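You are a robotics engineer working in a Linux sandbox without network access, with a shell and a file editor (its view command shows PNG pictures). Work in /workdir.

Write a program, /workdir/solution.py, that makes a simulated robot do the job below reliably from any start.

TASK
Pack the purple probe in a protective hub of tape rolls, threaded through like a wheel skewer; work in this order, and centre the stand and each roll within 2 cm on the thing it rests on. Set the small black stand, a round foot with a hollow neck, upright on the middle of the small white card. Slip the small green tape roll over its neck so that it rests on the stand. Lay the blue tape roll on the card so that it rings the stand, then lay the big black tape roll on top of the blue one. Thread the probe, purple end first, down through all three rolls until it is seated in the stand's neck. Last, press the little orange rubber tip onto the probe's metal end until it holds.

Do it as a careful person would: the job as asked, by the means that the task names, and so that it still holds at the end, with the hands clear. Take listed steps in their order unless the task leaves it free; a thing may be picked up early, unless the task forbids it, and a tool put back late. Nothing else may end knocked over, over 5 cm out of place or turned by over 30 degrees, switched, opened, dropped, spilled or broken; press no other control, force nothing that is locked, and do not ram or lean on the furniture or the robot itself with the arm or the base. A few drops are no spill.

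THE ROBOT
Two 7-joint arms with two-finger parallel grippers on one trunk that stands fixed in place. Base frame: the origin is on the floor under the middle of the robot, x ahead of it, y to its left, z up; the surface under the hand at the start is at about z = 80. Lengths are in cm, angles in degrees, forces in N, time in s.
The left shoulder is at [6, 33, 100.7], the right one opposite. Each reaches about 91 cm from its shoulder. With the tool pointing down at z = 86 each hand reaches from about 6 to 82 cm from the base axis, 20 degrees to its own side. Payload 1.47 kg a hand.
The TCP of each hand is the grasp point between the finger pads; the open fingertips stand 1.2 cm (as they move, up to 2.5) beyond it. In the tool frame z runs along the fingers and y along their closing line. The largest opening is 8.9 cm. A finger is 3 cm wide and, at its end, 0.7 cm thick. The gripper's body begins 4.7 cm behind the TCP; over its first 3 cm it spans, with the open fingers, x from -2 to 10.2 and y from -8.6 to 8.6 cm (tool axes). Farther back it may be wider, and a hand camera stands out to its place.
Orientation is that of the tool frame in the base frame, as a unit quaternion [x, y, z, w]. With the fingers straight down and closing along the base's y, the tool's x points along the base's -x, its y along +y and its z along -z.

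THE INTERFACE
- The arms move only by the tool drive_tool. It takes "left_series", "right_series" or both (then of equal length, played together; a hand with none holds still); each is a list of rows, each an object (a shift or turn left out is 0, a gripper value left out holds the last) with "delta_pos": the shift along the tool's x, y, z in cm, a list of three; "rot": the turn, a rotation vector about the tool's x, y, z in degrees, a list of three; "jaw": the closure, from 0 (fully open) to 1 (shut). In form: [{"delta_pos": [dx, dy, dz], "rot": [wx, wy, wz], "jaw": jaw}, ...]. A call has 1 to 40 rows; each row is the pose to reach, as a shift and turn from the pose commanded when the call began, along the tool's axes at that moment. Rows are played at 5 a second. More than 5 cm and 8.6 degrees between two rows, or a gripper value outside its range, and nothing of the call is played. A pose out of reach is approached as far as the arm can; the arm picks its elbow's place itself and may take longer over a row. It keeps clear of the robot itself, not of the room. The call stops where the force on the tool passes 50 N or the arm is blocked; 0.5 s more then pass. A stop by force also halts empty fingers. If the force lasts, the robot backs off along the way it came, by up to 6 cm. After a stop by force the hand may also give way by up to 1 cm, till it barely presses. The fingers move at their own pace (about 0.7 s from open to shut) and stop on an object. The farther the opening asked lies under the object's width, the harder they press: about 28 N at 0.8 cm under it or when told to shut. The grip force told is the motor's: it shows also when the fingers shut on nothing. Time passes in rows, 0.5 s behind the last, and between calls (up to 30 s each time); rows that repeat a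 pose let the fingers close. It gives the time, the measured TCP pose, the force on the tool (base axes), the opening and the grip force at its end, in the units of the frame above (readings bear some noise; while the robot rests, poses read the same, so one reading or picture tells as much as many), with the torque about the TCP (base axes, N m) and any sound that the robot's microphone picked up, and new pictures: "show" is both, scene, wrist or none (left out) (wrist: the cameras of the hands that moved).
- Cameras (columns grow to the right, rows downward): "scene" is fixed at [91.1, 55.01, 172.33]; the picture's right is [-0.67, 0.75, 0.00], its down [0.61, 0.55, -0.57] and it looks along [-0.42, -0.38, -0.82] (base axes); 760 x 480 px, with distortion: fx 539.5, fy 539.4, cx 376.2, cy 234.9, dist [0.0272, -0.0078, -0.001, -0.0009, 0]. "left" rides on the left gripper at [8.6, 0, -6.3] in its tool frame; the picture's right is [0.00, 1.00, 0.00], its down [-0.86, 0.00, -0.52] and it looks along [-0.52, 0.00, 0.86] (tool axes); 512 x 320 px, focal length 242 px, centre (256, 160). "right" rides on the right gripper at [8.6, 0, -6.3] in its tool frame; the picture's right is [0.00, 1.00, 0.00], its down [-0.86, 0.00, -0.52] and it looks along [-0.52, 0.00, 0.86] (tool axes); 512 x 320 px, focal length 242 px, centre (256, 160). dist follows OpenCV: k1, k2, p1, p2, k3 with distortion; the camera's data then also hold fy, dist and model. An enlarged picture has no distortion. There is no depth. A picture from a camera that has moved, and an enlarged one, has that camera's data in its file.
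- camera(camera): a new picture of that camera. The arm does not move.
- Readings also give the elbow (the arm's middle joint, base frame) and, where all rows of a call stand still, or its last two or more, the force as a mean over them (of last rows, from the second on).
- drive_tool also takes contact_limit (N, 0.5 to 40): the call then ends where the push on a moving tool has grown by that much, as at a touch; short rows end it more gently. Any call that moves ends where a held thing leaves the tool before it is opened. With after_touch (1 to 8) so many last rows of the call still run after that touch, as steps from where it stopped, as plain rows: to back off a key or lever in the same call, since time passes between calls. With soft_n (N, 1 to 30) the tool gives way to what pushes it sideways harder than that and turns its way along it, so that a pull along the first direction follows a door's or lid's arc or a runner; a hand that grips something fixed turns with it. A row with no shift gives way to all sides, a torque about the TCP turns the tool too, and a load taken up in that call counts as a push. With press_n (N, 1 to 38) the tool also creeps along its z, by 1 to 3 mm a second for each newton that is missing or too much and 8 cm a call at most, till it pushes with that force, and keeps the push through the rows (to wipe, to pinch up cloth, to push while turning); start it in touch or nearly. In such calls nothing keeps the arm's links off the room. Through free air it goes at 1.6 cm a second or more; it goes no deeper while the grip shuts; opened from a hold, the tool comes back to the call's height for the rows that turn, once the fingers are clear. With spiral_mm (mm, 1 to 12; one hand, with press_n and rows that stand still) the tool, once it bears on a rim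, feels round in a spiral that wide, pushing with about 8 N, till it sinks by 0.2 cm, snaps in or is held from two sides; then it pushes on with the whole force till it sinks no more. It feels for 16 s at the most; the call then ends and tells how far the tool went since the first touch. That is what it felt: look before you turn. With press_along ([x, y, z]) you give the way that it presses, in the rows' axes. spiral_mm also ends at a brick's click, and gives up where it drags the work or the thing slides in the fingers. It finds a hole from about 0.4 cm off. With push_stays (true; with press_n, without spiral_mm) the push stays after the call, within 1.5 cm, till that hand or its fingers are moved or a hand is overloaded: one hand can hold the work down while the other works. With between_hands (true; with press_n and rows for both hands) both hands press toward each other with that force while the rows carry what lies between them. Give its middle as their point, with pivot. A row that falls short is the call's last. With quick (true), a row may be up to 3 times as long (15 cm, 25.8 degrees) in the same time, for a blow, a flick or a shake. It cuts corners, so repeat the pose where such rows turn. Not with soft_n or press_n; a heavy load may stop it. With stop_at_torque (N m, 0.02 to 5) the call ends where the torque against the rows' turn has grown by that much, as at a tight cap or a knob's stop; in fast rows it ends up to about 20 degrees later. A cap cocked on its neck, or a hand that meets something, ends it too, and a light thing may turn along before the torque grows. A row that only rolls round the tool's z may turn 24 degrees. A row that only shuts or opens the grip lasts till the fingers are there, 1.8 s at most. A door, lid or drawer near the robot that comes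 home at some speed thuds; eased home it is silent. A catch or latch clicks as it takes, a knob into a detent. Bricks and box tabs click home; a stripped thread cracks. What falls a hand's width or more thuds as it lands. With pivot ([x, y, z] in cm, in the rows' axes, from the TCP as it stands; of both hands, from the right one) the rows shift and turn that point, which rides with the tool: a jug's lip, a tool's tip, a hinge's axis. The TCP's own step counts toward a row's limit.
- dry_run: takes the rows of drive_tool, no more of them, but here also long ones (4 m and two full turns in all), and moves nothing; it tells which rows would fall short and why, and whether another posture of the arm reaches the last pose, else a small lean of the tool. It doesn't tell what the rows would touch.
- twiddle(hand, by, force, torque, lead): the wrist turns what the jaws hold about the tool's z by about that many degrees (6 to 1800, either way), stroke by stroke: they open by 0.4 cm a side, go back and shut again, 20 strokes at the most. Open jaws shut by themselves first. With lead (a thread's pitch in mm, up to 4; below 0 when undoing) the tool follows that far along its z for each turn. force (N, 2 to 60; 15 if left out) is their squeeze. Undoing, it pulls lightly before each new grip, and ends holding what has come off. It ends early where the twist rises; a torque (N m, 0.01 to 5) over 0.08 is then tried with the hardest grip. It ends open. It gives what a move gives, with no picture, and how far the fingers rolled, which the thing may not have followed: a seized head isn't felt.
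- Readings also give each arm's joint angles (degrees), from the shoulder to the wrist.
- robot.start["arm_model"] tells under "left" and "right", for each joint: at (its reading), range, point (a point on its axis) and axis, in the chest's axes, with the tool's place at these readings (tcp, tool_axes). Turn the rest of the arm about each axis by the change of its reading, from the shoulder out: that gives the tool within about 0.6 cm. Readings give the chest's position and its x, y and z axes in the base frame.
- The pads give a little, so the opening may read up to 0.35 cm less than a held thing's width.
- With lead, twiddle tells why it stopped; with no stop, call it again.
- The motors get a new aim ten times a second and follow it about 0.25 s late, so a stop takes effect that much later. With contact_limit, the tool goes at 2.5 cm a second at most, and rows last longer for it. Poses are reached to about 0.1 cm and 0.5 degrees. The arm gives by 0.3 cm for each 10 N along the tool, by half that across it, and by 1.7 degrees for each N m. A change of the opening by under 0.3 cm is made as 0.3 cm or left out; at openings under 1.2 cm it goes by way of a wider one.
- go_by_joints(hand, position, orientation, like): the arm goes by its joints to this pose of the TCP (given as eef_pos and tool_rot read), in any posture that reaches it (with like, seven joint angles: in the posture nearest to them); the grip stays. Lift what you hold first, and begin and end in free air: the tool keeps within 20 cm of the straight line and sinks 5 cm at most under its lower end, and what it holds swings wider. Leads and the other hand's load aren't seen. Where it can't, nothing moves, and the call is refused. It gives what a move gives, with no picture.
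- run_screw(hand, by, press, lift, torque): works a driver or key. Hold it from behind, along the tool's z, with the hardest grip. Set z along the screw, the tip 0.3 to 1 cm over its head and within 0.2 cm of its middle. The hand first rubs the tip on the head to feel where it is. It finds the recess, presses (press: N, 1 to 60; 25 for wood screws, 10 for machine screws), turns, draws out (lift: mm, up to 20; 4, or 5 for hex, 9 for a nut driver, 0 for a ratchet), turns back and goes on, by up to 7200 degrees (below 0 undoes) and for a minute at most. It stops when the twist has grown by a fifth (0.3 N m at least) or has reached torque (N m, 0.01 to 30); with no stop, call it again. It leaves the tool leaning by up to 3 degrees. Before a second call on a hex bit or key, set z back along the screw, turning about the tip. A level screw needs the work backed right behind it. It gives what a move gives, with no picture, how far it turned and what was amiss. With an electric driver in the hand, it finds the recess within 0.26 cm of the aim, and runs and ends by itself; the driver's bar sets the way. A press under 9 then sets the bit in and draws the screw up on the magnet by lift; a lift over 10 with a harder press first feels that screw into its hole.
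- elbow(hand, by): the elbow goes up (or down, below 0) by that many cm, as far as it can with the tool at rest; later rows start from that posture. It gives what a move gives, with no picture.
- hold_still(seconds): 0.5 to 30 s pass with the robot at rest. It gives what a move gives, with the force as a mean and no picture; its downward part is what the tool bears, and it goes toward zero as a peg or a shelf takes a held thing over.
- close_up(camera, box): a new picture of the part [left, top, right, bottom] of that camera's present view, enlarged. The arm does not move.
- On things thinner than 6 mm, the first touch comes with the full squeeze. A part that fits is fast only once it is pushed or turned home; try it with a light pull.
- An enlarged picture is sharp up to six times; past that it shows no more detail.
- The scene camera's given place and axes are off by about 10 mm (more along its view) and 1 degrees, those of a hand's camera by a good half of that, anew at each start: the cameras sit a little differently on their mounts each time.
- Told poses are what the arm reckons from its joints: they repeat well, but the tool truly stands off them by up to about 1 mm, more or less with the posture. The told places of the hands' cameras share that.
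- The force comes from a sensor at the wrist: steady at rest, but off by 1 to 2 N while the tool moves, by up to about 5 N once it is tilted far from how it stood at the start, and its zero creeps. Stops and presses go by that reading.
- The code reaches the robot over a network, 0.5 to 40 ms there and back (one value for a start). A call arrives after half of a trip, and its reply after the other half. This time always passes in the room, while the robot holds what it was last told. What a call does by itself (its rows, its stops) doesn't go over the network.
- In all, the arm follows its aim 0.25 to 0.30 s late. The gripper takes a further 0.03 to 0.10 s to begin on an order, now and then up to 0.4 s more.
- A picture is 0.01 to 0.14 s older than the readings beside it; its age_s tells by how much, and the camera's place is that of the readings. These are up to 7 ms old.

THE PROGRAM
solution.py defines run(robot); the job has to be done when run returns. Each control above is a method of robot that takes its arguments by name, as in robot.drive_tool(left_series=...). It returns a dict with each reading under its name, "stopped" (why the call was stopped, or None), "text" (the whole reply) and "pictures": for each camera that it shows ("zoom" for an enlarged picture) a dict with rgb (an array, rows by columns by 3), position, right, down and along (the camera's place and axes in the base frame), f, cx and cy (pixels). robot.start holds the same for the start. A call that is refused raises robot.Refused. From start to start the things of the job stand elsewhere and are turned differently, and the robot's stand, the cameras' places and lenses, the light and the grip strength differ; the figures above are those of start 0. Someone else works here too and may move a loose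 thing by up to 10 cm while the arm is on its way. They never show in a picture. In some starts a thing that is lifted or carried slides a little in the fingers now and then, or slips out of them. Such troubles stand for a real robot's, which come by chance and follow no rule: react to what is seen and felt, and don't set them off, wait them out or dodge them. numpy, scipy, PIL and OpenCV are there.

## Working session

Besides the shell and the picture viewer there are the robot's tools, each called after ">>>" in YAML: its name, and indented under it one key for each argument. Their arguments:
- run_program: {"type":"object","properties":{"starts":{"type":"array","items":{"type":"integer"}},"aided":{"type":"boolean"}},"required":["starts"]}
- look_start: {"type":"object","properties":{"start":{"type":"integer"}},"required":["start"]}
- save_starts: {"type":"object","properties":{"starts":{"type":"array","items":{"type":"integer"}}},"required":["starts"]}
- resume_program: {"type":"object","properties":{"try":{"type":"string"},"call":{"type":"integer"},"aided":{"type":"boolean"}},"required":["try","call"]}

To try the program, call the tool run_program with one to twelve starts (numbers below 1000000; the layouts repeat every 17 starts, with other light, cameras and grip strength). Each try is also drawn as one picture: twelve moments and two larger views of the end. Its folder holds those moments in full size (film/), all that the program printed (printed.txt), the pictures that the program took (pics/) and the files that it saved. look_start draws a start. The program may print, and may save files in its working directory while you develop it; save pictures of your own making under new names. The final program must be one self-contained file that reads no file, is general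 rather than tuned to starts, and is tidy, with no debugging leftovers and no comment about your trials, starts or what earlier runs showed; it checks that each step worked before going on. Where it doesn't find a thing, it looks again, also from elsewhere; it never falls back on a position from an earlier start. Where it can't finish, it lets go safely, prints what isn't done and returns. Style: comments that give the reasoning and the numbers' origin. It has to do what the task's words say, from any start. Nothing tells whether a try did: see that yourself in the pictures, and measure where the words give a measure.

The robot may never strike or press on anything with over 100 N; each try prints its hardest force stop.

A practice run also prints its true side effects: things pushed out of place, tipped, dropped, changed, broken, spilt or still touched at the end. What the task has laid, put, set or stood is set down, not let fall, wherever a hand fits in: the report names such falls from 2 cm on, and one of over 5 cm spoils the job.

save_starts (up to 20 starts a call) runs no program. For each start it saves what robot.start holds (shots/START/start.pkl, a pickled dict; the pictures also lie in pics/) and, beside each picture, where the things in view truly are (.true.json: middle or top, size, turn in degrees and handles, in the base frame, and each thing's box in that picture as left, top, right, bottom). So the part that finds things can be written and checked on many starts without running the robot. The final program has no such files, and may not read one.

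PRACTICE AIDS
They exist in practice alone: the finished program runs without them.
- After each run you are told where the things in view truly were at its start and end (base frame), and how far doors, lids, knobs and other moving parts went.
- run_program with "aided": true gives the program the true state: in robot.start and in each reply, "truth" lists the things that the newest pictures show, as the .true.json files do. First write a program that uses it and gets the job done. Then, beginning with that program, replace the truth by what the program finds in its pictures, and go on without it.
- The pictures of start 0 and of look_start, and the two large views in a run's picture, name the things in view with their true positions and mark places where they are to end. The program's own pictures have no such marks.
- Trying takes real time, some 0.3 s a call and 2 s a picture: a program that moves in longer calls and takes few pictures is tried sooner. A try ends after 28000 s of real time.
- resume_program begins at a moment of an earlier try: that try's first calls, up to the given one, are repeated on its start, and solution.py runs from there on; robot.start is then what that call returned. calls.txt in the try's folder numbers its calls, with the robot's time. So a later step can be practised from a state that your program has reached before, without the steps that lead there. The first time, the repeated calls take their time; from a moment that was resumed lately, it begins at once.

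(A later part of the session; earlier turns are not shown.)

```bash
cd /workdir; ls; ls dev dev/src; wc dev/src/*; cat dev/src/a_geometry.py dev/src/b_things.py
```

```text
dev
pics
runs
shots
solution.py
start0
dev:
__pycache__
base.py
build.py
core.py
hook.py
lg.sh
mont.py
motion.py
rect.py
refit.py
show.py
src
src_016
t_cal.py
t_plan.py
t_tip.py
t_tip2.py
tools.py
x_1.py
x_noise.py

dev/src:
a_geometry.py
b_things.py
c_vision.py
d_spot.py
e_arm.py
f_cell.py
g_job.py
  120   470  3586 dev/src/a_geometry.py
  136  1064  7203 dev/src/b_things.py
  155   939  7705 dev/src/c_vision.py
  105   670  5281 dev/src/d_spot.py
  225  1232 10376 dev/src/e_arm.py
  296  1921 15764 dev/src/f_cell.py
  424  2552 21219 dev/src/g_job.py
 1461  8848 71134 total
"""Pack the touch probe in a hub of tape rolls.

Every thing is found by fitting its outline to camera pictures. Each step of the job is a loop:
look, take the thing, look at it in the fingers, measure where it goes, set it down by feel, and
look whether it is there. Lengths are in cm, angles in degrees, forces in N.
"""
from contextlib import suppress
from itertools import product

import cv2
import numpy as np
from scipy.optimize import least_squares
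from scipy.spatial.transform import Rotation

# ---------------------------------------------------------------------------- geometry

X, _, UP = np.eye(3)
TOOL_DOWN = np.diag([-1.0, 1.0, -1.0])


def rot(vector):
    return cv2.Rodrigues(np.radians(np.asarray(vector, float)))[0]


def rotvec(R):
    return Rotation.from_matrix(R).as_rotvec(degrees=True)


def norm(v):
    return np.linalg.norm(v, axis=-1)


def unit(v):
    return v / np.maximum(norm(v), 1e-9)[..., None]


def wrap(angle):
    return (angle + 180) % 360 - 180


def heading(v):
    return np.degrees(np.arctan2(v[1], v[0]))


def angle(a, b):
    return np.degrees(np.arctan2(norm(np.cross(a, b)), a @ b))


def swing(a, b):
    """The shortest turn that takes direction a to direction b."""
    return rot(unit(np.cross(a, b)) * angle(a, b))


def attitude(yaw, tilt=0.0):
    """Fingers down, then tilted about their closing line; above 0 the camera comes out on top."""
    return rot([0, 0, yaw]) @ TOOL_DOWN @ rot([0, tilt, 0])


def yaw_and_lean(R):
    """Split a tool orientation into attitude(yaw) and the rotation vector that follows it."""
    plumb = swing(R[:, 2], -UP) @ R
    return heading(plumb[:, 1]) - 90, rotvec(plumb.T @ R)


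class Pose:
    """A place and an orientation. A thing's pose has its origin under it and z along its axis."""

    def __init__(self, p=(0, 0, 0), R=np.eye(3)):
        self.p, self.R = np.array(p, float), R

    def __matmul__(self, other):
        return Pose(self.to_world(other.p), self.R @ other.R)

    def __add__(self, shift):
        return Pose(self.p + shift, self.R)

    @property
    def axis(self):
        return self.R[:, 2]

    @property
    def inverse(self):
        return Pose(-self.p @ self.R, self.R.T)

    def along(self, distance):
        return self.p + distance * self.axis

    def to_world(self, points):
        return points @ self.R.T + self.p

    def to_local(self, points):
        return (points - self.p) @ self.R


def laid_flat(pose, z):
    """The pose set upright on level z."""
    return Pose([*pose.p[:2], z], rot([0, 0, heading(pose.R[:, 0])]))


class Solid:
    """Boxes (two corners) and tubes about z (bottom, top, inner and outer radius) in one frame."""

    def __init__(self, boxes=(), tubes=()):
        self.boxes, self.tubes = [np.array(box, float) for box in boxes], tubes

    def distance(self, points):
        """How far each point lies outside; below 0 inside."""
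        r, h = np.hypot(points[..., 0], points[..., 1]), points[..., 2]
        gaps = [np.maximum(low - points, points - high) for low, high in self.boxes]
        gaps += [np.stack([np.maximum(h0 - h, h - h1), np.maximum(r0 - r if r0 else -r1, r - r1)], -1)
                 for h0, h1, r0, r1 in self.tubes]
        return np.min([norm(np.maximum(g, 0)) + np.minimum(g.max(-1), 0) for g in gaps], axis=0)


def turned(profile, count=64):
    """Points on the circles of a turned part, from (height, radius) pairs."""
    a = np.linspace(0, 2 * np.pi, count, endpoint=False)
    return np.vstack([np.c_[r * np.cos(a), r * np.sin(a), np.full(count, h)] for h, r in profile])


# ---------------------------------------------------------------------------- the things

# What stands out at an outline, from white-balanced red, green and blue. The glossy purple barrel
# darkens toward its edges, so its shade is a ratio.
SHADES = {
    "light": lambda r, g, b: (r + g + b) / 3,
    "dark": lambda r, g, b: -(r + g + b) / 3,
    "core": lambda r, g, b: r,
    "hole": lambda r, g, b: -r,
    "green": lambda r, g, b: g - (r + b) / 2,
    "blue": lambda r, g, b: b - r,
    "purple": lambda r, g, b: 50 * np.tanh(6 * (np.minimum(r, b) - g) / (r + g + b + 30)),
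    "bare": lambda r, g, b: -SHADES["purple"](r, g, b),
    "orange": lambda r, g, b: 0.4 * r - b,
}

# Hues that mark a thing from afar, as ratios, so that they hold in any brightness.
HUES = {
    "purple": lambda r, g, b: np.minimum(r, b) > 1.25 * g + 4,
    "orange": lambda r, g, b: (r > 1.35 * g + 4) & (g > 1.25 * b),
    "red": lambda r, g, b: (r > 2 * g + 10) & (g < 1.25 * b + 5),
}


BARREL = 9.2  # length of the probe's purple part


class Outline:
    """The convex hull of some points of a thing, as it appears in a picture.

    That shade is higher inside it; with the shade None it may be lighter or darker than what is
    around it. Below the height `root` it merges with the next part and shows no edge. An outline
    that is often faint has a `weight` under 1.
    """

    def __init__(self, points, shade, root=-1.0, weight=1.0):
        self.points, self.shade, self.root, self.weight = points, shade, root, weight


class Grip:
    """A way to take a thing: the pads meet it `height` up its axis and `offset` beside it, where it
    is `width` thick. The fingers come at it opened to `opening`, at one of the `tilts` from its axis."""

    def __init__(self, height, width, opening, offset=0.0, tilts=(0,)):
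        self.height, self.width, self.opening, self.offset, self.tilts = height, width, opening, offset, tilts


class Thing:
    """A thing's shape, and where it is.

    It is picked out from afar by its `hue` or by its `rings`, circles on its top, each of which is
    (radius, shade, weight).
    """

    def __init__(self, name, solid, outlines, rings=(), hue=None, grips=()):
        self.name, self.solid, self.outlines = name, solid, outlines
        self.rings, self.hue, self.grips = rings, hue, grips
        self.points = np.vstack([outline.points for outline in outlines])
        self.height = self.points[:, 2].max()
        self.radius = norm(self.points[:, :2]).max()
        self.skin = turned([(h, r) for h0, h1, _, r in solid.tubes
                            for h in np.linspace(h0, h1, int(h1 - h0) + 2)], 20) if solid.tubes else None
        self.pose = None  # None while its place is not known
        self.last_place = None

    def middle(self, pose=None):
        return (pose or self.pose).along(self.height / 2)

    def top(self):
        return self.pose.along(self.height)

    def about(self, middle, axis):
        return Pose(middle - self.height / 2 * axis, swing(UP, axis))

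    def lose(self, pose=None):
        """Give up its pose, but keep where to begin the search."""
        self.last_place, self.pose = self.middle(pose), None


def tape_roll(name, height, bore, radius, shade, *grips):
    core = bore + 0.31
    outlines = [Outline(turned([(height, bore)]), "hole"), Outline(turned([(height, core)]), "core"),
                Outline(turned([(0, radius), (height, radius)]), shade)]
    # Only the want of blue outside its core tells the black roll from the blue one.
    tape = [(radius, shade, 1), (core, shade, -1)] if shade else [(core, "blue", 1)]
    return Thing(name, Solid(tubes=[(0, height, bore, radius)]), outlines,
                 [(bore, "hole", 1), (core, "core", 1)] + tape, grips=grips)


def make_things():
    """The sizes were measured on the parts; the card is a 5 x 3 inch index card."""
    corners = np.array([[x, y, 0.1] for x in (-6.36, 6.36) for y in (-3.82, 3.82)])
    card = Thing("card", Solid(boxes=[[(-6.35, -3.81, 0), (6.35, 3.81, 0.1)]]), [Outline(corners, "light")])
    # The stand may be near the turntable or at arm's length, so the hand may lean in to it.
    stand = Thing("stand", Solid(tubes=[(0, 1.0, 0, 3.4), (1.0, 5.5, 1.0, 1.35)]),
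                  [Outline(turned([(5.5, 0.99)]), "dark"),
                   Outline(turned([(1.4, 1.34), (5.42, 1.34), (5.5, 1.26)]), None, root=1.5),
                   Outline(turned([(0, 3.39), (1.03, 3.39)]), None)],
                  [(1.0, "dark", 1)], grips=[Grip(4.0, 2.7, 5.5, tilts=(0, -15, -25, -35))])
    # The second grip takes the green roll by what stands out over the blue one.
    green = tape_roll("green roll", 1.9, 1.72, 3.1, "green", Grip(1.65, 6.2, 8.9), Grip(2.6, 6.2, 7.6))
    # The big rolls are wider than the hand opens and are taken by the wall. The blue one is held
    # by its upper 0.7 cm only, since the inner finger can go no lower than the green roll's top.
    blue = tape_roll("blue roll", 2.5, 3.79, 5.6, "blue", Grip(2.95, 2.05, 4.0, offset=4.55))
    black = tape_roll("black roll", 4.8, 3.78, 5.75, None, Grip(3.45, 2.2, 4.2, offset=4.6))
    # The probe is held high on its barrel, which keeps the fingers over the rolls once it is seated.
    probe = Thing("probe", Solid(tubes=[(0, BARREL, 0, 0.8), (BARREL, 11.8, 0, 0.5), (11.8, 12.8, 0, 0.4)]),
                  [Outline(turned([(0, 0.72), (0.08, 0.795), (BARREL - 0.15, 0.795), (BARREL, 0.65)]), "purple"),
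                   Outline(turned([(BARREL, 0.5)]), "bare", weight=0.5),
                   Outline(turned([(BARREL, 0.5), (11.75, 0.5), (12.68, 0.4), (12.8, 0.28)]), None,
                           root=BARREL + 0.1, weight=0.4)],
                  hue="purple", grips=[Grip(8.1, 1.6, 4.0, tilts=(65, 57)), Grip(11.0, 1.0, 3.0, tilts=(57,))])
    dome = [(1.38 + 0.78 * np.sin(a), 0.1 + 0.7 * np.cos(a)) for a in np.linspace(0, np.pi / 2, 10)]
    tip = Thing("rubber tip", Solid(tubes=[(0, 1.6, 0, 0.8), (1.6, 2.15, 0, 0.3)]),
                [Outline(turned([(0, 0.78), (0.09, 0.8)] + dome), "orange")], hue="orange",
                grips=[Grip(1.45, 1.55, 3.5, tilts=(0, -15, -25)), Grip(0.8, 1.55, 3.5, tilts=(65, 57))])
    return card, stand, green, blue, black, probe, tip


# What is built onto the bench, measured from the point of the bench top under the red stop knob:
# the knob, its control box, the turntable with its frame and test piece, the meter, the weights,
# the sample bars, and whatever stands farther back.
KNOB_HEIGHT = 8.6
FIXTURES = [
    (Solid(tubes=[(0, 9.6, 0, 2.2)],
           boxes=[[(-7.8, -3.4, 0), (9.2, 21.6, 6.0)], [(-3, 3, 0), (9.2, 21.6, 7.2)],
                  [(3.7, -35, 0), (20, -15, 1.5)], [(7.5, -31, 0), (18, -19, 17)],
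                  [(-8.3, -69.5, 0), (7, -48.9, 6.0)], [(-5.5, -68, 0), (7, -50, 7.2)],
                  [(-8, -98, 0), (-2.5, -74.5, 7.5)], [(-7, 27.5, 0), (3, 62, 4.5)],
                  [(18, -120, 0), (60, 80, 40)]]), Pose()),
    (Solid(tubes=[(9.8, 12, 0, 11.2)]), Pose([11.1, -24.9, 0])),
]
# Spots on the open part of the bench, whose front edge is 40 cm before the knob.
FREE_SPOTS = np.array([(x, y, 0.0) for x in range(-31, -10, 3) for y in range(-78, 22, 3)])
```

```bash
cd /workdir; cat dev/src/c_vision.py dev/src/d_spot.py
```

```text
# ---------------------------------------------------------------------------- seeing


def white_balance(rgb):
    """Gains that make the picture's commonest hue, the grey of bench and floor, neutral."""
    pixels = rgb.reshape(-1, 3).astype(np.float32)
    pixels = pixels[(pixels.min(1) > 25) & (pixels.max(1) < 200)]
    return 1 / np.median(pixels / pixels.mean(1, keepdims=True), axis=0)


class Camera:
    """A pinhole camera, whose frame has the picture's right, down and along as axes.

    `blockers` are the solids that may hide things from it, each with its pose.
    """

    def __init__(self, pose, picture, blockers=()):
        self.pose, self.blockers = pose, blockers
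        self.focal = picture["f"]
        self.centre = np.array([picture["cx"], picture["cy"]]) - 0.5
        self.size = np.array(picture["rgb"].shape[1::-1])

    def project(self, points):
        local = self.pose.to_local(points)
        return self.centre + self.focal * local[..., :2] / np.maximum(local[..., 2:], 0.5)

    def scale(self, points):
        """Pixels per cm at these points."""
        return self.focal / np.maximum(self.pose.to_local(points)[..., 2], 0.5)

    def rays(self, pixels):
        flat = (pixels - self.centre) / self.focal
        return np.concatenate([flat, np.ones_like(flat[..., :1])], -1) @ self.pose.R.T

    def on_level(self, pixels, z):
        rays = self.rays(pixels)
        return self.pose.p + rays * (z - self.pose.p[2]) / np.minimum(rays[..., 2:], -1e-3)

    def shows(self, points, thing, pose):
        """Which of these points of a thing at that pose lie in the picture with nothing in front."""
        pixels = self.project(points)
        steps = np.geomspace(0.1, 0.8 * norm(self.pose.p - points[0]), 60)[:, None]
        sight = points[:, None] + unit(self.pose.p - points)[:, None] * steps
        shown = np.all((pixels > 3) & (pixels < self.size - 4), axis=-1)
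        shown &= thing.solid.distance(pose.to_local(sight)).min(1) > -0.06
        for solid, place in self.blockers:
            if solid is not thing.solid:
                shown &= solid.distance(place.to_local(sight)).min(1) > 0.03
        return shown


def told_pose(picture):
    axes = np.column_stack([picture[name] for name in ("right", "down", "along")])
    return Pose(picture["position"], Rotation.from_matrix(axes).as_matrix())


class View(Camera):
    """A picture with its camera; `mount` is where the camera truly is, seen from its told pose."""

    def __init__(self, picture, gains, mount=Pose(), blockers=()):
        self.told = told_pose(picture)
        super().__init__(self.told @ mount, picture, blockers)
        self.rgb = picture["rgb"].astype(np.float32) * gains
        self.shades = {}

    def shade(self, name):
        """That shade over the whole picture, and the grain of its slope."""
        if name not in self.shades:
            image = cv2.GaussianBlur(SHADES[name](*cv2.split(self.rgb)), (0, 0), 0.8)
            self.shades[name] = image, 0.15 + 1.5 * np.median(np.abs(np.diff(image)))
        return self.shades[name]


def sample(image, pixels):
    return cv2.remap(image, pixels.astype(np.float32), None, cv2.INTER_LINEAR,
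                     borderMode=cv2.BORDER_REPLICATE)


def trace(view, points, count=72):
    """Places spread evenly round the hull of the points as seen, and its outward normals."""
    hull = points[cv2.convexHull(view.project(points).astype(np.float32), returnPoints=False)[:, 0]]
    hull = np.vstack([hull, hull[:1]])
    steps = np.diff(view.project(hull), axis=0)
    run = np.r_[0, np.cumsum(norm(steps))]
    at = (np.arange(count) + 0.5) * run[-1] / count
    side = np.clip(np.searchsorted(run, at) - 1, 0, max(len(steps) - 1, 0))
    places = np.column_stack([np.interp(at, run, coordinate) for coordinate in hull.T])
    return places, unit(steps[side])[:, ::-1] * [1, -1]


def find_edges(thing, pose, view, reach):
    """Look up to `reach` to both sides of the thing's outlines for the steepest edge.

    Gives, for each place that is in view: the place, the normal of the plane through the camera
    and the edge, the pixels per cm there, how far the edge stands out of the grain (0 to 1), and
    the outline's weight.
    """
    found = []
    for outline in thing.outlines:
        places, normals = trace(view, pose.to_world(outline.points))
        shown = view.shows(places, thing, pose) & (pose.to_local(places)[:, 2] > outline.root)
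        if not shown.any():
            continue
        places, normals = places[shown], normals[shown]
        image, grain = view.shade(outline.shade or "light")
        pixels, scale, tangents = view.project(places), view.scale(places), normals[:, ::-1] * [1, -1]
        step = np.maximum(reach * scale / 14, 0.25)
        offsets = np.arange(-15, 16) * step[:, None]
        lines = pixels[:, None] + offsets[..., None] * normals[:, None]
        profile = np.mean([sample(image, lines + k * tangents[:, None]) for k in (-1.5, 0, 1.5)], axis=0)
        fall = (profile[:, :-2] - profile[:, 2:]) / np.minimum(2 * step, 2)[:, None]
        fall = np.maximum(fall, 0) if outline.shade else np.abs(fall)
        peak = np.argmax(fall * np.hanning(41)[6:-6], axis=1)[:, None]
        near = np.abs(np.arange(29) - peak) * step[:, None] <= np.maximum(step, 1.5)[:, None]
        height = np.take_along_axis(fall, peak, 1)
        crest = np.maximum(fall - 0.5 * height, 0) * near + 1e-9
        edge = pixels + normals * ((crest * offsets[:, 1:-1]).sum(1) / crest.sum(1))[:, None]
        planes = unit(np.cross(view.rays(edge), view.rays(edge + tangents)))
        clear = np.clip(height[:, 0] / grain / 2 - 0.75, 0, 1)
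        found.append((places, planes, scale, clear, np.full(len(places), outline.weight)))
    return [np.concatenate(part) for part in zip(*found)] or [np.zeros((0, 3))] * 2 + [np.zeros(0)] * 3


def fit(thing, seed, views, slack, reach=0.6, axes=np.eye(3)):
    """Move the thing from the seed pose till its outlines lie on the edges in the views.

    `slack` tells how far the seed may be off: three shifts and three turns about `axes`. Gives the
    pose, and the share of the outline in view that has an edge on it.
    """
    basis = np.kron(np.eye(2), axes) * np.r_[slack[:3], np.radians(slack[3:])]
    pivot, change, pose = thing.middle(seed), np.zeros(6), seed
    for width in np.geomspace(reach, 0.1, 6):
        edges = [find_edges(thing, pose, view, width) for view in views]
        places, planes, scale, clear, weight = (np.concatenate(part) for part in zip(*edges))
        if len(places) < 15 * len(views):
            return seed, 0.0
        eyes = np.concatenate([np.tile(view.pose.p, (len(e[0]), 1)) for view, e in zip(views, edges)])
        misses = np.sum(planes * (places - eyes), axis=1)
        slopes = np.c_[planes, np.cross(places - thing.middle(pose), planes)] @ basis
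        misses -= slopes @ change
        tolerance = np.maximum(0.3 * width, 0.8 / scale)
        # Neighbouring places err together, so each counts as if it were 0.4 mm and a pixel off.
        trust = weight * clear / (0.04 ** 2 + 1 / scale ** 2)
        for _ in range(4):
            weights = trust / (1 + ((misses + slopes @ change) / tolerance) ** 2) ** 2
            change = -np.linalg.solve(slopes.T * weights @ slopes + np.eye(6), slopes.T * weights @ misses)
        motion = basis @ change
        turn = rot(np.degrees(motion[3:]))
        pose = Pose(pivot + motion[:3] + turn @ (seed.p - pivot), turn @ seed.R)
    on_edge = np.abs(misses + slopes @ change) < np.maximum(0.06, 1 / scale)
    if norm(change) > 4:
        return seed, 0.0
    return pose, float(np.average(clear * on_edge, weights=weight))


def level_grid(low, high, z, cell):
    xs, ys = np.meshgrid(np.arange(low[0], high[0], cell), np.arange(low[1], high[1], cell))
    return np.dstack([xs, ys, np.full_like(xs, z)])


def from_above(view, shade, grid):
    """A shade redrawn on a level grid, with grain 0 and no slope where the picture doesn't reach."""
    pixels = view.project(grid)
    inside = np.all((pixels > 0) & (pixels < view.size - 1), axis=-1)
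    if not inside.any():
        return np.zeros(inside.shape, np.float32), inside
    spacing = norm(grid[0, 1] - grid[0, 0]) * np.median(view.scale(grid[inside]))
    return sample(cv2.GaussianBlur(view.shade(shade)[0], (0, 0), 0.35 * spacing), pixels), inside


def ring_seeds(thing, view, low, high, levels):
    """Upright poses on these levels where the picture slopes the way of the thing's rings, best first."""
    cell, found = 0.2, []
    for z in levels:
        grid = level_grid(low - thing.radius, high + thing.radius, z + thing.height, cell)
        score = 0
        for radius, shade, weight in thing.rings:
            image, inside = from_above(view, shade, grid)
            down_y, down_x = -np.array(np.gradient(image)) * inside
            steepness = np.hypot(down_x, down_y) + 1.5
            reach = int(radius / cell) + 2
            dy, dx = np.mgrid[-reach:reach + 1, -reach:reach + 1]
            band = np.maximum(1 - np.abs(np.hypot(dx, dy) - radius / cell), 0)
            band /= band.sum() * np.maximum(np.hypot(dx, dy), 1)
            score += weight * (cv2.filter2D(down_x / steepness, -1, band * dx)
                               + cv2.filter2D(down_y / steepness, -1, band * dy))
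        peaks = (score == cv2.dilate(score, np.ones((11, 11)))) & (score > 0.25)
        found += zip(score[peaks], grid[peaks])
    seeds = [Pose(p - thing.height * UP) for _, p in sorted(found, key=lambda peak: -peak[0])
             if np.all((p[:2] > low) & (p[:2] < high))]
    return [seed for seed in seeds[:40]
            if view.shows(seed.to_world(thing.outlines[0].points), thing, seed).mean() > 0.4]


def patches(view, hue, z, least, most):
    """Patches of that hue with an area between the bounds, as points on level z, largest first."""
    mask = HUES[hue](*cv2.split(cv2.GaussianBlur(view.rgb, (0, 0), 0.8))).astype(np.uint8)
    count, labels = cv2.connectedComponents(cv2.morphologyEx(mask, cv2.MORPH_CLOSE, np.ones((3, 3))))
    found = []
    for label in np.flatnonzero(np.bincount(labels.ravel(), minlength=count)[1:] > 12) + 1:
        points = view.on_level(np.argwhere(labels == label)[:, ::-1], z)
        area = np.sum(view.scale(points) ** -2.0)
        if least < area < most:
            found.append((area, points))
    return [points for _, points in sorted(found, key=lambda item: -item[0])]


def coloured(thing, view, z):
    """Patches of the thing's hue, from a tenth of its size as seen from the side to twice that."""
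    side = 2 * thing.radius * thing.height
    return patches(view, thing.hue, z + thing.radius, 0.1 * side, 2 * side)


def probe_seeds(probe, view, z):
    """The probe lying along each purple patch, either way round, with its barrel on the patch."""
    seeds = []
    for points in coloured(probe, view, z):
        middle = points.mean(0)
        line = np.linalg.svd(points - middle, full_matrices=False)[2][0]
        for axis in (line, -line):
            ends = np.percentile((points - middle) @ axis, [0.5, 99.5])
            seeds.append(probe.about(middle + (ends.mean() + (probe.height - BARREL) / 2) * axis, axis))
    return seeds


def fan(*cones):
    """Directions spread round cones about the upright, each given as (tilt, count)."""
    return [rot([0, 0, 360 * k / count]) @ rot([0, tilt, 0]) @ UP for tilt, count in cones for k in range(count)]


def meeting_point(views, bundles, guess):
    """Where the views' bundles of rays meet; the guess decides what they leave open."""
    across = [np.eye(3) - np.outer(ray, ray) for ray in (unit(rays.mean(0)) for rays in bundles)]
    return np.linalg.solve(sum(across) + 0.002 * np.eye(3),
                           sum(a @ view.pose.p for a, view in zip(across, views)) + 0.002 * guess)


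def common_line(bundles):
    """The direction of a rod: each bundle of rays spans a plane that holds it."""
    planes = [np.linalg.svd(rays, full_matrices=False)[2][2] for rays in bundles]
    return np.linalg.svd(np.array(planes))[2][2]


def card_seeds(view, low, high, z):
    """Light rectangles of the card's size. The higher cuts part it from the floor behind it."""
    cell = 0.2
    grid = level_grid(low - 8, high + 8, z, cell)
    image, inside = from_above(view, "light", grid)
    seeds = []
    for cut in np.linspace(*np.percentile(image[inside], [20, 99.8]), 7)[2:-1] if inside.any() else []:
        white = (inside & (image > cut)).astype(np.uint8)
        for contour in cv2.findContours(white, cv2.RETR_EXTERNAL, cv2.CHAIN_APPROX_NONE)[0]:
            middle, (length, width), turn = cv2.minAreaRect(contour)
            if length < width:
                length, width, turn = width, length, turn + 90
            if abs(length * cell - 12.7) < 1.2 and abs(width * cell - 7.6) < 1.2:
                seeds.append(Pose(grid[0, 0] + cell * np.r_[middle, 0], rot([0, 0, turn])))
    return seeds
```

```bash
cd /workdir; cat dev/src/e_arm.py dev/src/f_cell.py
```

```text
# ---------------------------------------------------------------------------- the arms

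OPEN = 8.9  # the largest opening


class Setback(Exception):
    """An attempt came to nothing; a fresh look may put it right."""


class NoRoom(Setback):
    """No hand gets at a place."""


def finger_reach(width):
    """How far the fingertips stand beyond the TCP; the linkage draws them back as it opens."""
    return np.interp(width, [1.8, 2.7, 4.4, 6.2, 7.6, OPEN], [2.5, 2.47, 2.37, 2.05, 1.7, 1.22])


def finger_boxes(width):
    """Pad, rib, link and knuckle of both fingers, in the tool frame."""
    y, z = width / 2, finger_reach(width)
    parts = [(y + 0.7, z - 0.8, z), (y + 1.3, z - 4.3, z - 0.8), (y + 3, z - 6.3, z - 3.8),
             (min(y + 5.3, 8.8), -10, z - 6.3)]
    return [[(-1.5, min(side * y, side * back), z0), (1.5, max(side * y, side * back), z1)]
            for back, z0, z1 in parts for side in (1, -1)]


# Palm, motor housing, cable box and camera, in the tool frame.
BODY_BOXES = [[(-2.4, -5.3, -8), (2.4, 5.3, -4.7)], [(-4, -5.3, -24), (4, 5.3, -8)],
              [(-5.8, -1.5, -12.8), (-3.3, 1.5, -8.2)], [(2, -2.5, -10), (11.2, 2.5, -5)]]


def hand_skin(width):
    """Points about 1.5 cm apart on the surface of the hand."""
    skin = []
    for low, high in np.array(finger_boxes(width) + BODY_BOXES):
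        lines = [np.linspace(a, b, int((b - a) // 1.8) + 2) for a, b in zip(low, high)]
        grid = np.stack(np.meshgrid(*lines), -1).reshape(-1, 3)
        skin.append(grid[np.any((grid == low) | (grid == high), axis=1)])
    return np.vstack(skin)


def between(start, goal, step, long_way=False):
    """Poses along a straight line, at most `step` and 7 degrees apart (a row allows 5 and 8.6)."""
    (yaw, lean), (goal_yaw, goal_lean) = yaw_and_lean(start.R), yaw_and_lean(goal.R)
    turn = wrap(goal_yaw - yaw)
    turn -= 360 * np.sign(turn) * long_way
    count = int(max(norm(goal.p - start.p) / step, np.hypot(turn, norm(goal_lean - lean)) / 7)) + 1
    return [Pose(start.p + t * (goal.p - start.p), attitude(yaw + t * turn) @ rot(lean + t * (goal_lean - lean)))
            for t in np.arange(1, count + 1) / count]


class Arm:
    """One arm with its gripper and its camera."""

    def __init__(self, job, name):
        self.job, self.name, self.side = job, name, 1 if name == "left" else -1
        start = job.robot.start
        model, chest = start["arm_model"][name], np.array(start["chest position"])
        self.model_angles, self.limits = np.array(model["at"]), np.array(model["range"])
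        self.model_points, self.model_axes = np.array(model["point"]) + chest, unit(np.array(model["axis"]))
        self.model_tool = Pose(model["tcp"] + chest, Rotation.from_matrix(np.transpose(model["tool_axes"])).as_matrix())
        self.lens = start["pictures"][name]
        self.gains = white_balance(self.lens["rgb"])
        self.camera_seat = self.pose.inverse @ told_pose(self.lens)
        self.mount = Pose()
        self.load = None  # the thing in the fingers
        self.grip = None  # how it was taken
        self.in_hand = None  # its pose in the tool frame

    def reading(self, name):
        return np.array(self.job.reply[f"{self.name}_{name}"], float)

    @property
    def pose(self):
        return Pose(self.reading("eef_pos"), Rotation.from_quat(self.reading("tool_rot")).as_matrix())

    @property
    def carried(self):
        return self.pose @ self.in_hand

    @property
    def width(self):
        return float(self.reading("width"))

    # -- kinematics

    def forward(self, joints):
        """The tool's pose at these joint angles, and its motion per radian of each joint."""
        carried, points, axes = Pose(), [], []
        for point, axis, change in zip(self.model_points, self.model_axes, joints - self.model_angles):
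            points.append(carried.to_world(point))
            axes.append(carried.R @ axis)
            turn = rot(axis * change)
            carried = carried @ Pose(point - turn @ point, turn)
        tool = carried @ self.model_tool
        return tool, np.c_[np.cross(axes, tool.p - np.array(points)), 20 * np.array(axes)].T

    def solve(self, pose, joints, free=range(7)):
        """The joint angles that reach the pose by the least change from these, or None.

        With all joints free this is how the arm itself follows rows.
        """
        joints, free = np.array(joints, float), list(free)
        for _ in range(25):
            tool, slopes = self.forward(joints)
            miss = np.r_[pose.p - tool.p, 20 * cv2.Rodrigues(pose.R @ tool.R.T)[0].ravel()]
            if norm(miss) < 0.15:
                return joints
            slopes = slopes[:, free]
            change = np.degrees(np.linalg.solve(slopes.T @ slopes + np.eye(len(free)), slopes.T @ miss))
            joints[free] += change * min(1, 25 / np.abs(change).max())
        return None

    def posture(self, pose):
        """The joint angles that reach the pose with the elbow up (third joint at 0), or None."""
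        bearing = heading(pose.along(-25) - self.model_points[0])
        roll = self.side * (yaw_and_lean(pose.R)[0] - bearing) - 180
        joints = self.solve(pose, [-self.side * bearing, 0, 0, 100, 0, 80, roll], free=[0, 1, 3, 4, 5, 6])
        return None if joints is None else wrap(joints)

    def strain(self, joints):
        """0 for an easy posture. It grows as the elbow straightens or folds tight, as the wrist
        straightens, and toward the ends of the joints' ranges."""
        if joints is None or np.any(np.abs(joints - self.limits.mean(1)) > np.diff(self.limits)[:, 0] / 2 - 3):
            return np.inf
        excess = [(55 - joints[3]) / 15, (joints[3] - 145) / 20, (35 - joints[5]) / 25, (joints[5] - 150) / 15,
                  (abs(joints[4]) - 100) / 40, (abs(joints[6]) - 125) / 25]
        return float(np.sum(np.maximum(excess, 0) ** 2))

    def follow(self, path, joints=None):
        """The joint angles in which these rows would end, or None if the arm can't keep to them."""
        joints = self.reading("joint angles") if joints is None else joints
        for pose in path:
            joints = self.solve(pose, joints)
            if self.strain(joints) == np.inf:
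                return None
        return joints

    # -- moving

    def drive(self, path, **options):
        """Play these poses as rows. Tells whether that went through without a stop."""
        for first in range(0, len(path), 40):
            base = self.pose.inverse
            rows = [{"delta_pos": (base @ pose).p.tolist(), "rot": rotvec((base @ pose).R).tolist()}
                    for pose in path[first:first + 40]]
            self.job.reply = self.job.robot.drive_tool(**{f"{self.name}_series": rows}, **options)
            self.check_load()
            if self.job.reply["stopped"]:
                return False
        return True

    def line(self, goal, step=1.5, **options):
        return self.drive(between(self.pose, goal, step), **options)

    def feel(self, goal, force):
        """Creep toward the goal till something pushes back that hard. Tells whether it did."""
        return not self.line(goal, step=0.25, contact_limit=force)

    def line_up(self, goal):
        """A move lands only to 0.1 cm but is read to 0.01, so mend one that lands wide."""
        self.line(goal)
        for _ in range(3):
            miss = goal.p - self.pose.p
            if norm(miss[:2]) > 0.06:
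                self.line(self.pose + 0.6 * miss)

    def swing_to(self, goal):
        """Go by the joints: into the posture with the elbow up, or else into any."""
        joints = self.posture(goal)
        for like in ([] if joints is None else [{"like": joints.tolist()}]) + [{}]:
            with suppress(self.job.robot.Refused):
                self.job.reply = self.job.robot.go_by_joints(
                    hand=self.name, position=goal.p.tolist(),
                    orientation=Rotation.from_matrix(goal.R).as_quat().tolist(), **like)
                return self.check_load()
        raise Setback(f"the {self.name} arm finds no way")

    def jaw(self, width):
        rows = [{"jaw": float(np.clip(1 - width / OPEN, 0, 1))}] * 2
        self.job.reply = self.job.robot.drive_tool(**{f"{self.name}_series": rows})

    def check_load(self):
        """Fingers that are told to shut close up as soon as their load is gone."""
        if self.load and self.width < 0.6 * self.grip.width:
            thing, self.load = self.load, None
            thing.lose(self.carried)
            self.jaw(self.grip.opening)
            raise Setback(f"the {thing.name} slipped out of the fingers")

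    # -- seeing

    def own_blockers(self, tool):
        fingers = [(Solid(boxes=finger_boxes(self.width)), tool)]
        return fingers + ([(self.load.solid, tool @ self.in_hand)] if self.load else [])

    def camera(self, tool):
        """The hand's camera as it would be with the tool at that pose."""
        return Camera(tool @ self.camera_seat @ self.mount, self.lens, self.own_blockers(tool) + self.job.solids())

    def aimed_at(self, point, R, distance, off_axis=25.0):
        """The tool pose that puts the point that far from the camera, and that many degrees from
        the fingers' direction. The picture's middle is at 31, and the fingers begin at 39."""
        return Pose(point - R @ (self.camera_seat.p + distance * rot([0, -off_axis, 0]) @ UP), R)

    def snap(self, points=None):
        """A picture, enlarged around these points if any are given."""
        camera, robot = self.camera(self.pose), self.job.robot
        zoom = 1
        if points is not None:
            pixels = np.clip(camera.project(points), 0, camera.size)
            low, high = pixels.min(0), pixels.max(0)
            margin = 0.7 * camera.scale(points.mean(0))
            zoom = min(6, (camera.size / (high - low + 2 * margin)).min())
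        if zoom < 1.2:
            picture = robot.camera(camera=self.name)["pictures"][self.name]
        else:
            size = camera.size / zoom
            corner = np.clip((low + high - size) / 2, 0, camera.size - size)
            box = np.r_[corner, corner + size].round().astype(int).tolist()
            picture = robot.close_up(camera=self.name, box=box)["pictures"]["zoom"]
        return View(picture, self.gains, self.mount, camera.blockers)


# ---------------------------------------------------------------------------- the work cell

# How far a first guess may be off (three shifts, three turns) for a thing that rests flat on a
# known level, and for one that may lie anyhow.
RESTING = [1.5, 1.5, 0.02, 0.05, 0.05, 6]
LOOSE = [1.5, 1.5, 1.5, 12, 12, 12]
SEEN, CLEAR = 0.6, 0.75  # shares of an outline that must lie on edges; chance gives about a third
BENCH_LOW, BENCH_HIGH = np.array([28.0, -70.0]), np.array([84.0, 70.0])  # what the hands can reach
MARGIN = 1.5  # room kept to everything on the way


class Stuck(Exception):
    """The job can't go on."""


class Cell:
    """What is known of the bench, and the looking and moving that rest on it."""

    def __init__(self, robot):
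        self.robot, self.reply = robot, robot.start
        self.things = make_things()
        self.card, self.stand, self.green, self.blue, self.black, self.probe, self.tip = self.things
        self.arms = self.left, self.right = Arm(self, "left"), Arm(self, "right")
        self.table = 80.0  # as told; the first camera calibration measures it
        self.fixtures = []

    # -- room

    def solids(self, skip=()):
        held = [arm.load for arm in self.arms]
        return self.fixtures + [(thing.solid, thing.pose) for thing in self.things
                                if thing.pose and thing not in held and thing not in skip]

    def room(self, points, skip=()):
        """The least distance of these points from the fixtures and the things; the card lies flat."""
        points = points[points[:, 2] < max(self.table + 20, points[:, 2].min() + 3)]
        return min([solid.distance(pose.to_local(points)).min()
                    for solid, pose in self.solids((self.card, *skip))], default=np.inf)

    def skin(self, arm):
        skin = hand_skin(arm.width)
        return np.vstack([skin, arm.in_hand.to_world(arm.load.skin)]) if arm.load else skin

    def route(self, arm, goal):
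        """Rows that go up, across and down, no higher than needed; None if the arm has no such way.

        Going across, an empty hand stays over anything that may be loose on the bench, and a load
        over the flat things. Near its ends the way may be as tight as the ends are.
        """
        start, skin = arm.pose, self.skin(arm)
        floor = self.table + (3.0 if arm.load else 7.0)
        ends = [(end.p, self.room(end.to_world(skin))) for end in (start, goal)]

        def roomy(pose):
            needed = min([MARGIN] + [room - 0.1 + 0.1 * norm(pose.p - p) for p, room in ends])
            return self.room(pose.to_world(skin)) >= needed

        short = norm(goal.p - start.p) < 6 and norm(rotvec(start.R.T @ goal.R)) < 20
        for height in min(start.p[2], goal.p[2]) + np.array([0, 1, 2, 3, 4.5, 6, 8, 10, 13, 16, 20]):
            over_start, over_goal = (end + max(height - end.p[2], 0) * UP for end in (start, goal))
            ways = []
            for long_way in (False, True):
                across = between(over_start, over_goal, 2.5, long_way)
                path = [*between(start, over_start, 2)[:40 * (height > start.p[2])], *across,
                        *between(over_goal, goal, 2)[:40 * (height > goal.p[2])]]
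                high = short or all(pose.to_world(skin)[:, 2].min() >= floor for pose in across[:-1])
                if high and all(map(roomy, path)) and arm.follow(path) is not None:
                    return path
        return None

    def park(self, arm):
        """Take the hand out to its own side, beside the bench's front edge."""
        rest = Pose([30, 48 * arm.side, 108], attitude(110 * arm.side))
        if norm(arm.pose.p - rest.p) > 2:
            self.rise(arm)
            arm.swing_to(rest)

    def rise(self, arm):
        """Up to where a move by the joints, which may sag 5 cm, stays clear of everything."""
        here = arm.pose
        if here.p[2] < self.table + 24:
            clear = Pose([min(here.p[0], 55), here.p[1], self.table + 26], here.R)
            arm.drive(self.route(arm, clear) or between(here, clear, 2))

    def travel(self, arm, goal):
        """Bring the hand to a pose in free air."""
        other = self.arms[arm is self.left]
        if other.side * (other.pose.p[1] - goal.p[1]) < 60:
            self.park(other)
        path = self.route(arm, goal)
        # On long ways the elbow drifts round; an empty hand doesn't let it go past 70 degrees.
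        if path is None or (not arm.load and abs(arm.follow(path)[2]) > 70):
            self.rise(arm)
            height = max(goal.p[2], self.table + 26)
            arm.swing_to(Pose([min(goal.p[0], 58), goal.p[1], height], goal.R))
            path = self.route(arm, goal)
        if path is None or not arm.drive(path) or norm(arm.pose.p - goal.p) > 1:
            raise Setback(f"the {arm.name} hand did not get where it should")

    # -- finding things

    def confirm(self, arm, thing, seed, needed=SEEN):
        """Measure the thing in a close picture if it is about where the seed says."""
        view = arm.snap(seed.to_world(thing.points))
        resting, loose = (fit(thing, seed, [view], slack) for slack in (RESTING, LOOSE))
        pose, share = loose if loose[1] > resting[1] + 0.12 else resting
        if share > needed:
            thing.pose = pose
        return share > needed

    def guesses(self, thing, view, levels=(0,)):
        """Poses in which a wide picture may show the thing, resting that high over the bench."""
        if thing is self.card:
            seeds = card_seeds(view, BENCH_LOW, BENCH_HIGH, self.table)
        elif thing is self.probe:
            seeds = probe_seeds(thing, view, self.table)
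        elif thing is self.tip:
            seeds = [laid_flat(Pose(points.mean(0)), self.table) for points in coloured(thing, view, self.table)]
        else:
            seeds = ring_seeds(thing, view, BENCH_LOW, BENCH_HIGH, self.table + np.array(levels))[:8]
        return [seed for seed in seeds if self.on_bench(thing.middle(seed))]

    def on_bench(self, point):
        return (np.all((point[:2] > BENCH_LOW) & (point[:2] < BENCH_HIGH))
                and all(solid.distance(pose.to_local(point)) > 0 for solid, pose in self.fixtures))

    def spot(self, arm, thing, view):
        """Pick the thing out of a wide picture, and confirm it; one picture has to be a clear one."""
        found = sorted((fit(thing, seed, [view], RESTING) for seed in self.guesses(thing, view)), key=lambda f: -f[1])
        return any(self.confirm(arm, thing, pose, CLEAR) for pose, share in found[:3] if share > 0.3)

    def look(self, arm, thing):
        """Measure the thing from where the hand is: where it was, or else anywhere in view."""
        return bool(thing.pose and self.confirm(arm, thing, thing.pose)) or self.spot(arm, thing, arm.snap())

    def lookouts(self, near=None):
        """Move a hand from one high view of the bench to the next, and yield it at each."""
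        places = [(62, 22), (62, -22), (46, 0), (48, 42), (48, -42)]
        if near is not None:
            places = [np.clip(near[:2], (42, -50), (64, 50))] + sorted(places, key=lambda p: norm(p - near[:2]))
        for yaw, tilt, distance in ((180, 31, 38), (90, 15, 34), (270, 15, 34)):
            for x, y in places:
                arm = self.left if y >= 0 else self.right
                pose = arm.aimed_at(np.array([x, y, self.table]), attitude(yaw, tilt), distance, off_axis=31)
                if arm.strain(arm.posture(pose)) < 4:
                    self.travel(arm, pose)
                    yield arm

    def views_around(self, place):
        """Look at a place from straight above and from three sides, yielding the arm each time."""
        arm = self.left if place[1] >= 0 else self.right
        easy_yaw = heading(place - arm.model_points[0]) + 180
        for turn, tilt in ((0, 31), (-100, 0), (0, 0), (100, 0)):
            pose = arm.aimed_at(place, attitude(easy_yaw + turn, tilt), 34, off_axis=31)
            if arm.strain(arm.posture(pose)) < 6:
                self.travel(arm, pose)
                yield arm

    def examine(self, thing, place):
        """Find how the thing lies near that place, be it tilted or on top of others."""
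        views, bundles = [], []
        for arm in self.views_around(place):
            if not thing.hue:
                views.append(arm.snap())
                continue
            patch = min(coloured(thing, arm.snap(), place[2]), key=lambda p: norm(p.mean(0) - place), default=None)
            if patch is not None and norm(patch.mean(0) - place) < 10:
                views.append(arm.snap(patch.mean(0) + 0.7 * thing.height * np.array(fan((90, 4)))))
                bundles.append(unit(patch - views[-1].pose.p))
        if not views:
            return False
        if thing is self.probe:
            middle, line = meeting_point(views, bundles, place), common_line(bundles)
            seeds = [thing.about(middle + shift * axis, axis) for axis in (line, -line) for shift in (-1, 0.5, 2)]
        elif thing is self.tip:
            middle = meeting_point(views, bundles, place)
            seeds = [thing.about(middle, axis) for axis in fan((0, 1), (45, 6), (90, 10), (135, 6))]
        else:
            rings = ring_seeds(thing, views[0], place[:2] - 7, place[:2] + 7, self.table + np.arange(0, 7, 1.5))
            seeds = [Pose(ring.along(thing.height) - thing.height * axis, swing(UP, axis))
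                     for ring in rings[:3] for axis in fan((0, 1), (16, 6), (32, 8))]
        found = sorted((fit(thing, seed, views, LOOSE, reach=1.2) for seed in seeds), key=lambda f: -f[1])
        pose, share = max((fit(thing, pose, views, LOOSE) for pose, _ in found[:3]), key=lambda f: f[1], default=(None, 0))
        if share > SEEN:
            thing.pose = self.settled(thing, pose)
        return share > SEEN

    def settled(self, thing, pose):
        """A pose that is nearly flat on the bench, standing or lying, made exactly so."""
        tilt = angle(pose.axis, UP)
        axis = UP if tilt < 45 else unit(pose.axis * [1, 1, 0])
        flat = thing.about(np.r_[thing.middle(pose)[:2], self.table + (thing.height / 2 if tilt < 45 else thing.radius)], axis)
        return flat if angle(axis, pose.axis) < 4 and abs(thing.middle(flat)[2] - thing.middle(pose)[2]) < 0.5 else pose

    def search(self, thing):
        """Look all over the bench for a thing whose place isn't known, first where it was lost."""
        for arm in self.lookouts(thing.last_place):
            view = arm.snap()
            if thing is self.card:
                if self.spot(arm, thing, view):
                    return
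                continue
            tried = []
            for seed in self.guesses(thing, view, levels=(0, 1.5, 3, 4.5, 6))[:4]:
                place = np.r_[thing.middle(seed)[:2], self.table + 2]
                if all(norm(place - other) > 5 for other in tried):
                    tried.append(place)
                    if self.examine(thing, place):
                        return
        raise Stuck(f"the {thing.name} is nowhere to be seen")

    def find_fixtures(self, view):
        """Place the bench's fixtures by the stop knob, the only red disc 3 cm across."""
        for points in patches(view, "red", self.table + KNOB_HEIGHT, 6, 14):
            middle = points.mean(0)
            if norm(points - middle).max() < 2.4 and np.all(middle[:2] < BENCH_HIGH + 5):
                foot = middle - KNOB_HEIGHT * UP
                self.fixtures = [(solid, pose + foot) for solid, pose in FIXTURES]

    def survey(self):
        """Calibrate both cameras, then find the fixtures and every thing."""
        if not any(self.look(arm, self.card) for arm in self.arms):
            self.search(self.card)
        # An arm's own errors grow as it stretches, so the nearer one measures the bench's level.
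        near, far = self.arms if self.card.pose.p[1] > 0 else self.arms[::-1]
        self.calibrate(near, table_slack=0.05)
        self.calibrate(far, table_slack=0.005)
        for arm in self.lookouts():
            if not self.fixtures:
                self.find_fixtures(arm.snap())
            missing = [thing for thing in self.things if not thing.pose]
            if self.fixtures and missing:
                view = arm.snap()
                missing = [thing for thing in missing if not self.spot(arm, thing, view)]
            if self.fixtures and not missing:
                return
        if not self.fixtures:
            raise Stuck("the bench's fixtures could not be placed")

    # -- calibrating

    def card_edges(self, arm):
        """The card's edges in a picture, whatever the error of the camera's told pose."""
        view, slack = arm.snap(), [1, 1, 1, 2, 2, 2]
        for seed in [self.card.pose] + card_seeds(view, BENCH_LOW, BENCH_HIGH, self.table):
            pose, share = fit(self.card, fit(self.card, seed, [view], slack, reach=1.5)[0], [view], slack)
            if share > SEEN and self.on_bench(pose.p):
                if norm(pose.p - self.card.pose.p) > 3:
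                    self.card.pose = laid_flat(pose, self.table)
                places, planes, _, clear, _ = find_edges(self.card, pose, view, 0.15)
                true = (np.abs(np.sum(planes * (places - view.pose.p), axis=1)) < 0.06) & (clear > 0.9)
                return view.told, pose.to_local(places[true]), planes[true] @ view.pose.R
        return None

    def calibrate(self, arm, table_slack):
        """Find how the camera truly sits on the hand: so that it sees one card from every side.

        Turns about the upright give its place across the tool, tilts its place along the tool,
        and two heights part its direction from its place. The fingertips stay 9 cm up.
        """
        for _ in range(3):
            self.card.pose = laid_flat(self.card.pose, self.table)
            middle, sightings = self.card.pose.p, []
            away = middle - arm.model_points[0]
            # Beyond 58 cm from the shoulder the hand leans in, which gains 0.6 cm a degree.
            lean = rot(unit(np.cross(away, UP)) * np.clip((norm(away[:2]) - 58) / 0.6, 0, 28))
            for turn, tilt, height in ((-100, 0, 24), (-100, 25, 14), (-100, 0, 10), (0, 0, 10), (100, 0, 10),
                                       (100, 25, 14), (100, 0, 24)):
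                R = lean @ attitude(heading(away) + 180 + arm.side * turn, tilt)
                pose = Pose(middle - R[:, 2] * height / lean[2, 2], R)
                if arm.strain(arm.posture(pose)) < 4:
                    self.travel(arm, pose)
                    sightings.append(self.card_edges(arm))
            sightings = [sighting for sighting in sightings if sighting]

            def unpack(x):
                return Pose(x[:3], rot(x[3:6])), Pose(self.card.pose.p + x[6:9], rot([0, 0, x[9]]) @ self.card.pose.R)

            def misses(x):
                mount, card = unpack(x)
                return np.concatenate([np.sum(planes * (told @ mount).to_local(card.to_world(places)), axis=1)
                                       for told, places, planes in sightings])

            # The mount is off by some 0.6 cm and 0.6 degrees. A picture's 70 places share the arm's
            # error of 0.05 cm, so each weighs a quarter.
            if len(sightings) >= 4:
                x = least_squares(lambda x: np.r_[misses(x) / 0.2, x[:6] / 0.6, x[8] / table_slack], np.zeros(10)).x
                if misses(x).std() < 0.07:
                    arm.mount, self.card.pose = unpack(x)
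                    self.table = self.card.pose.p[2]
                    return
            self.card.lose()
            self.search(self.card)
        raise Stuck(f"the {arm.name} camera could not be calibrated")
```

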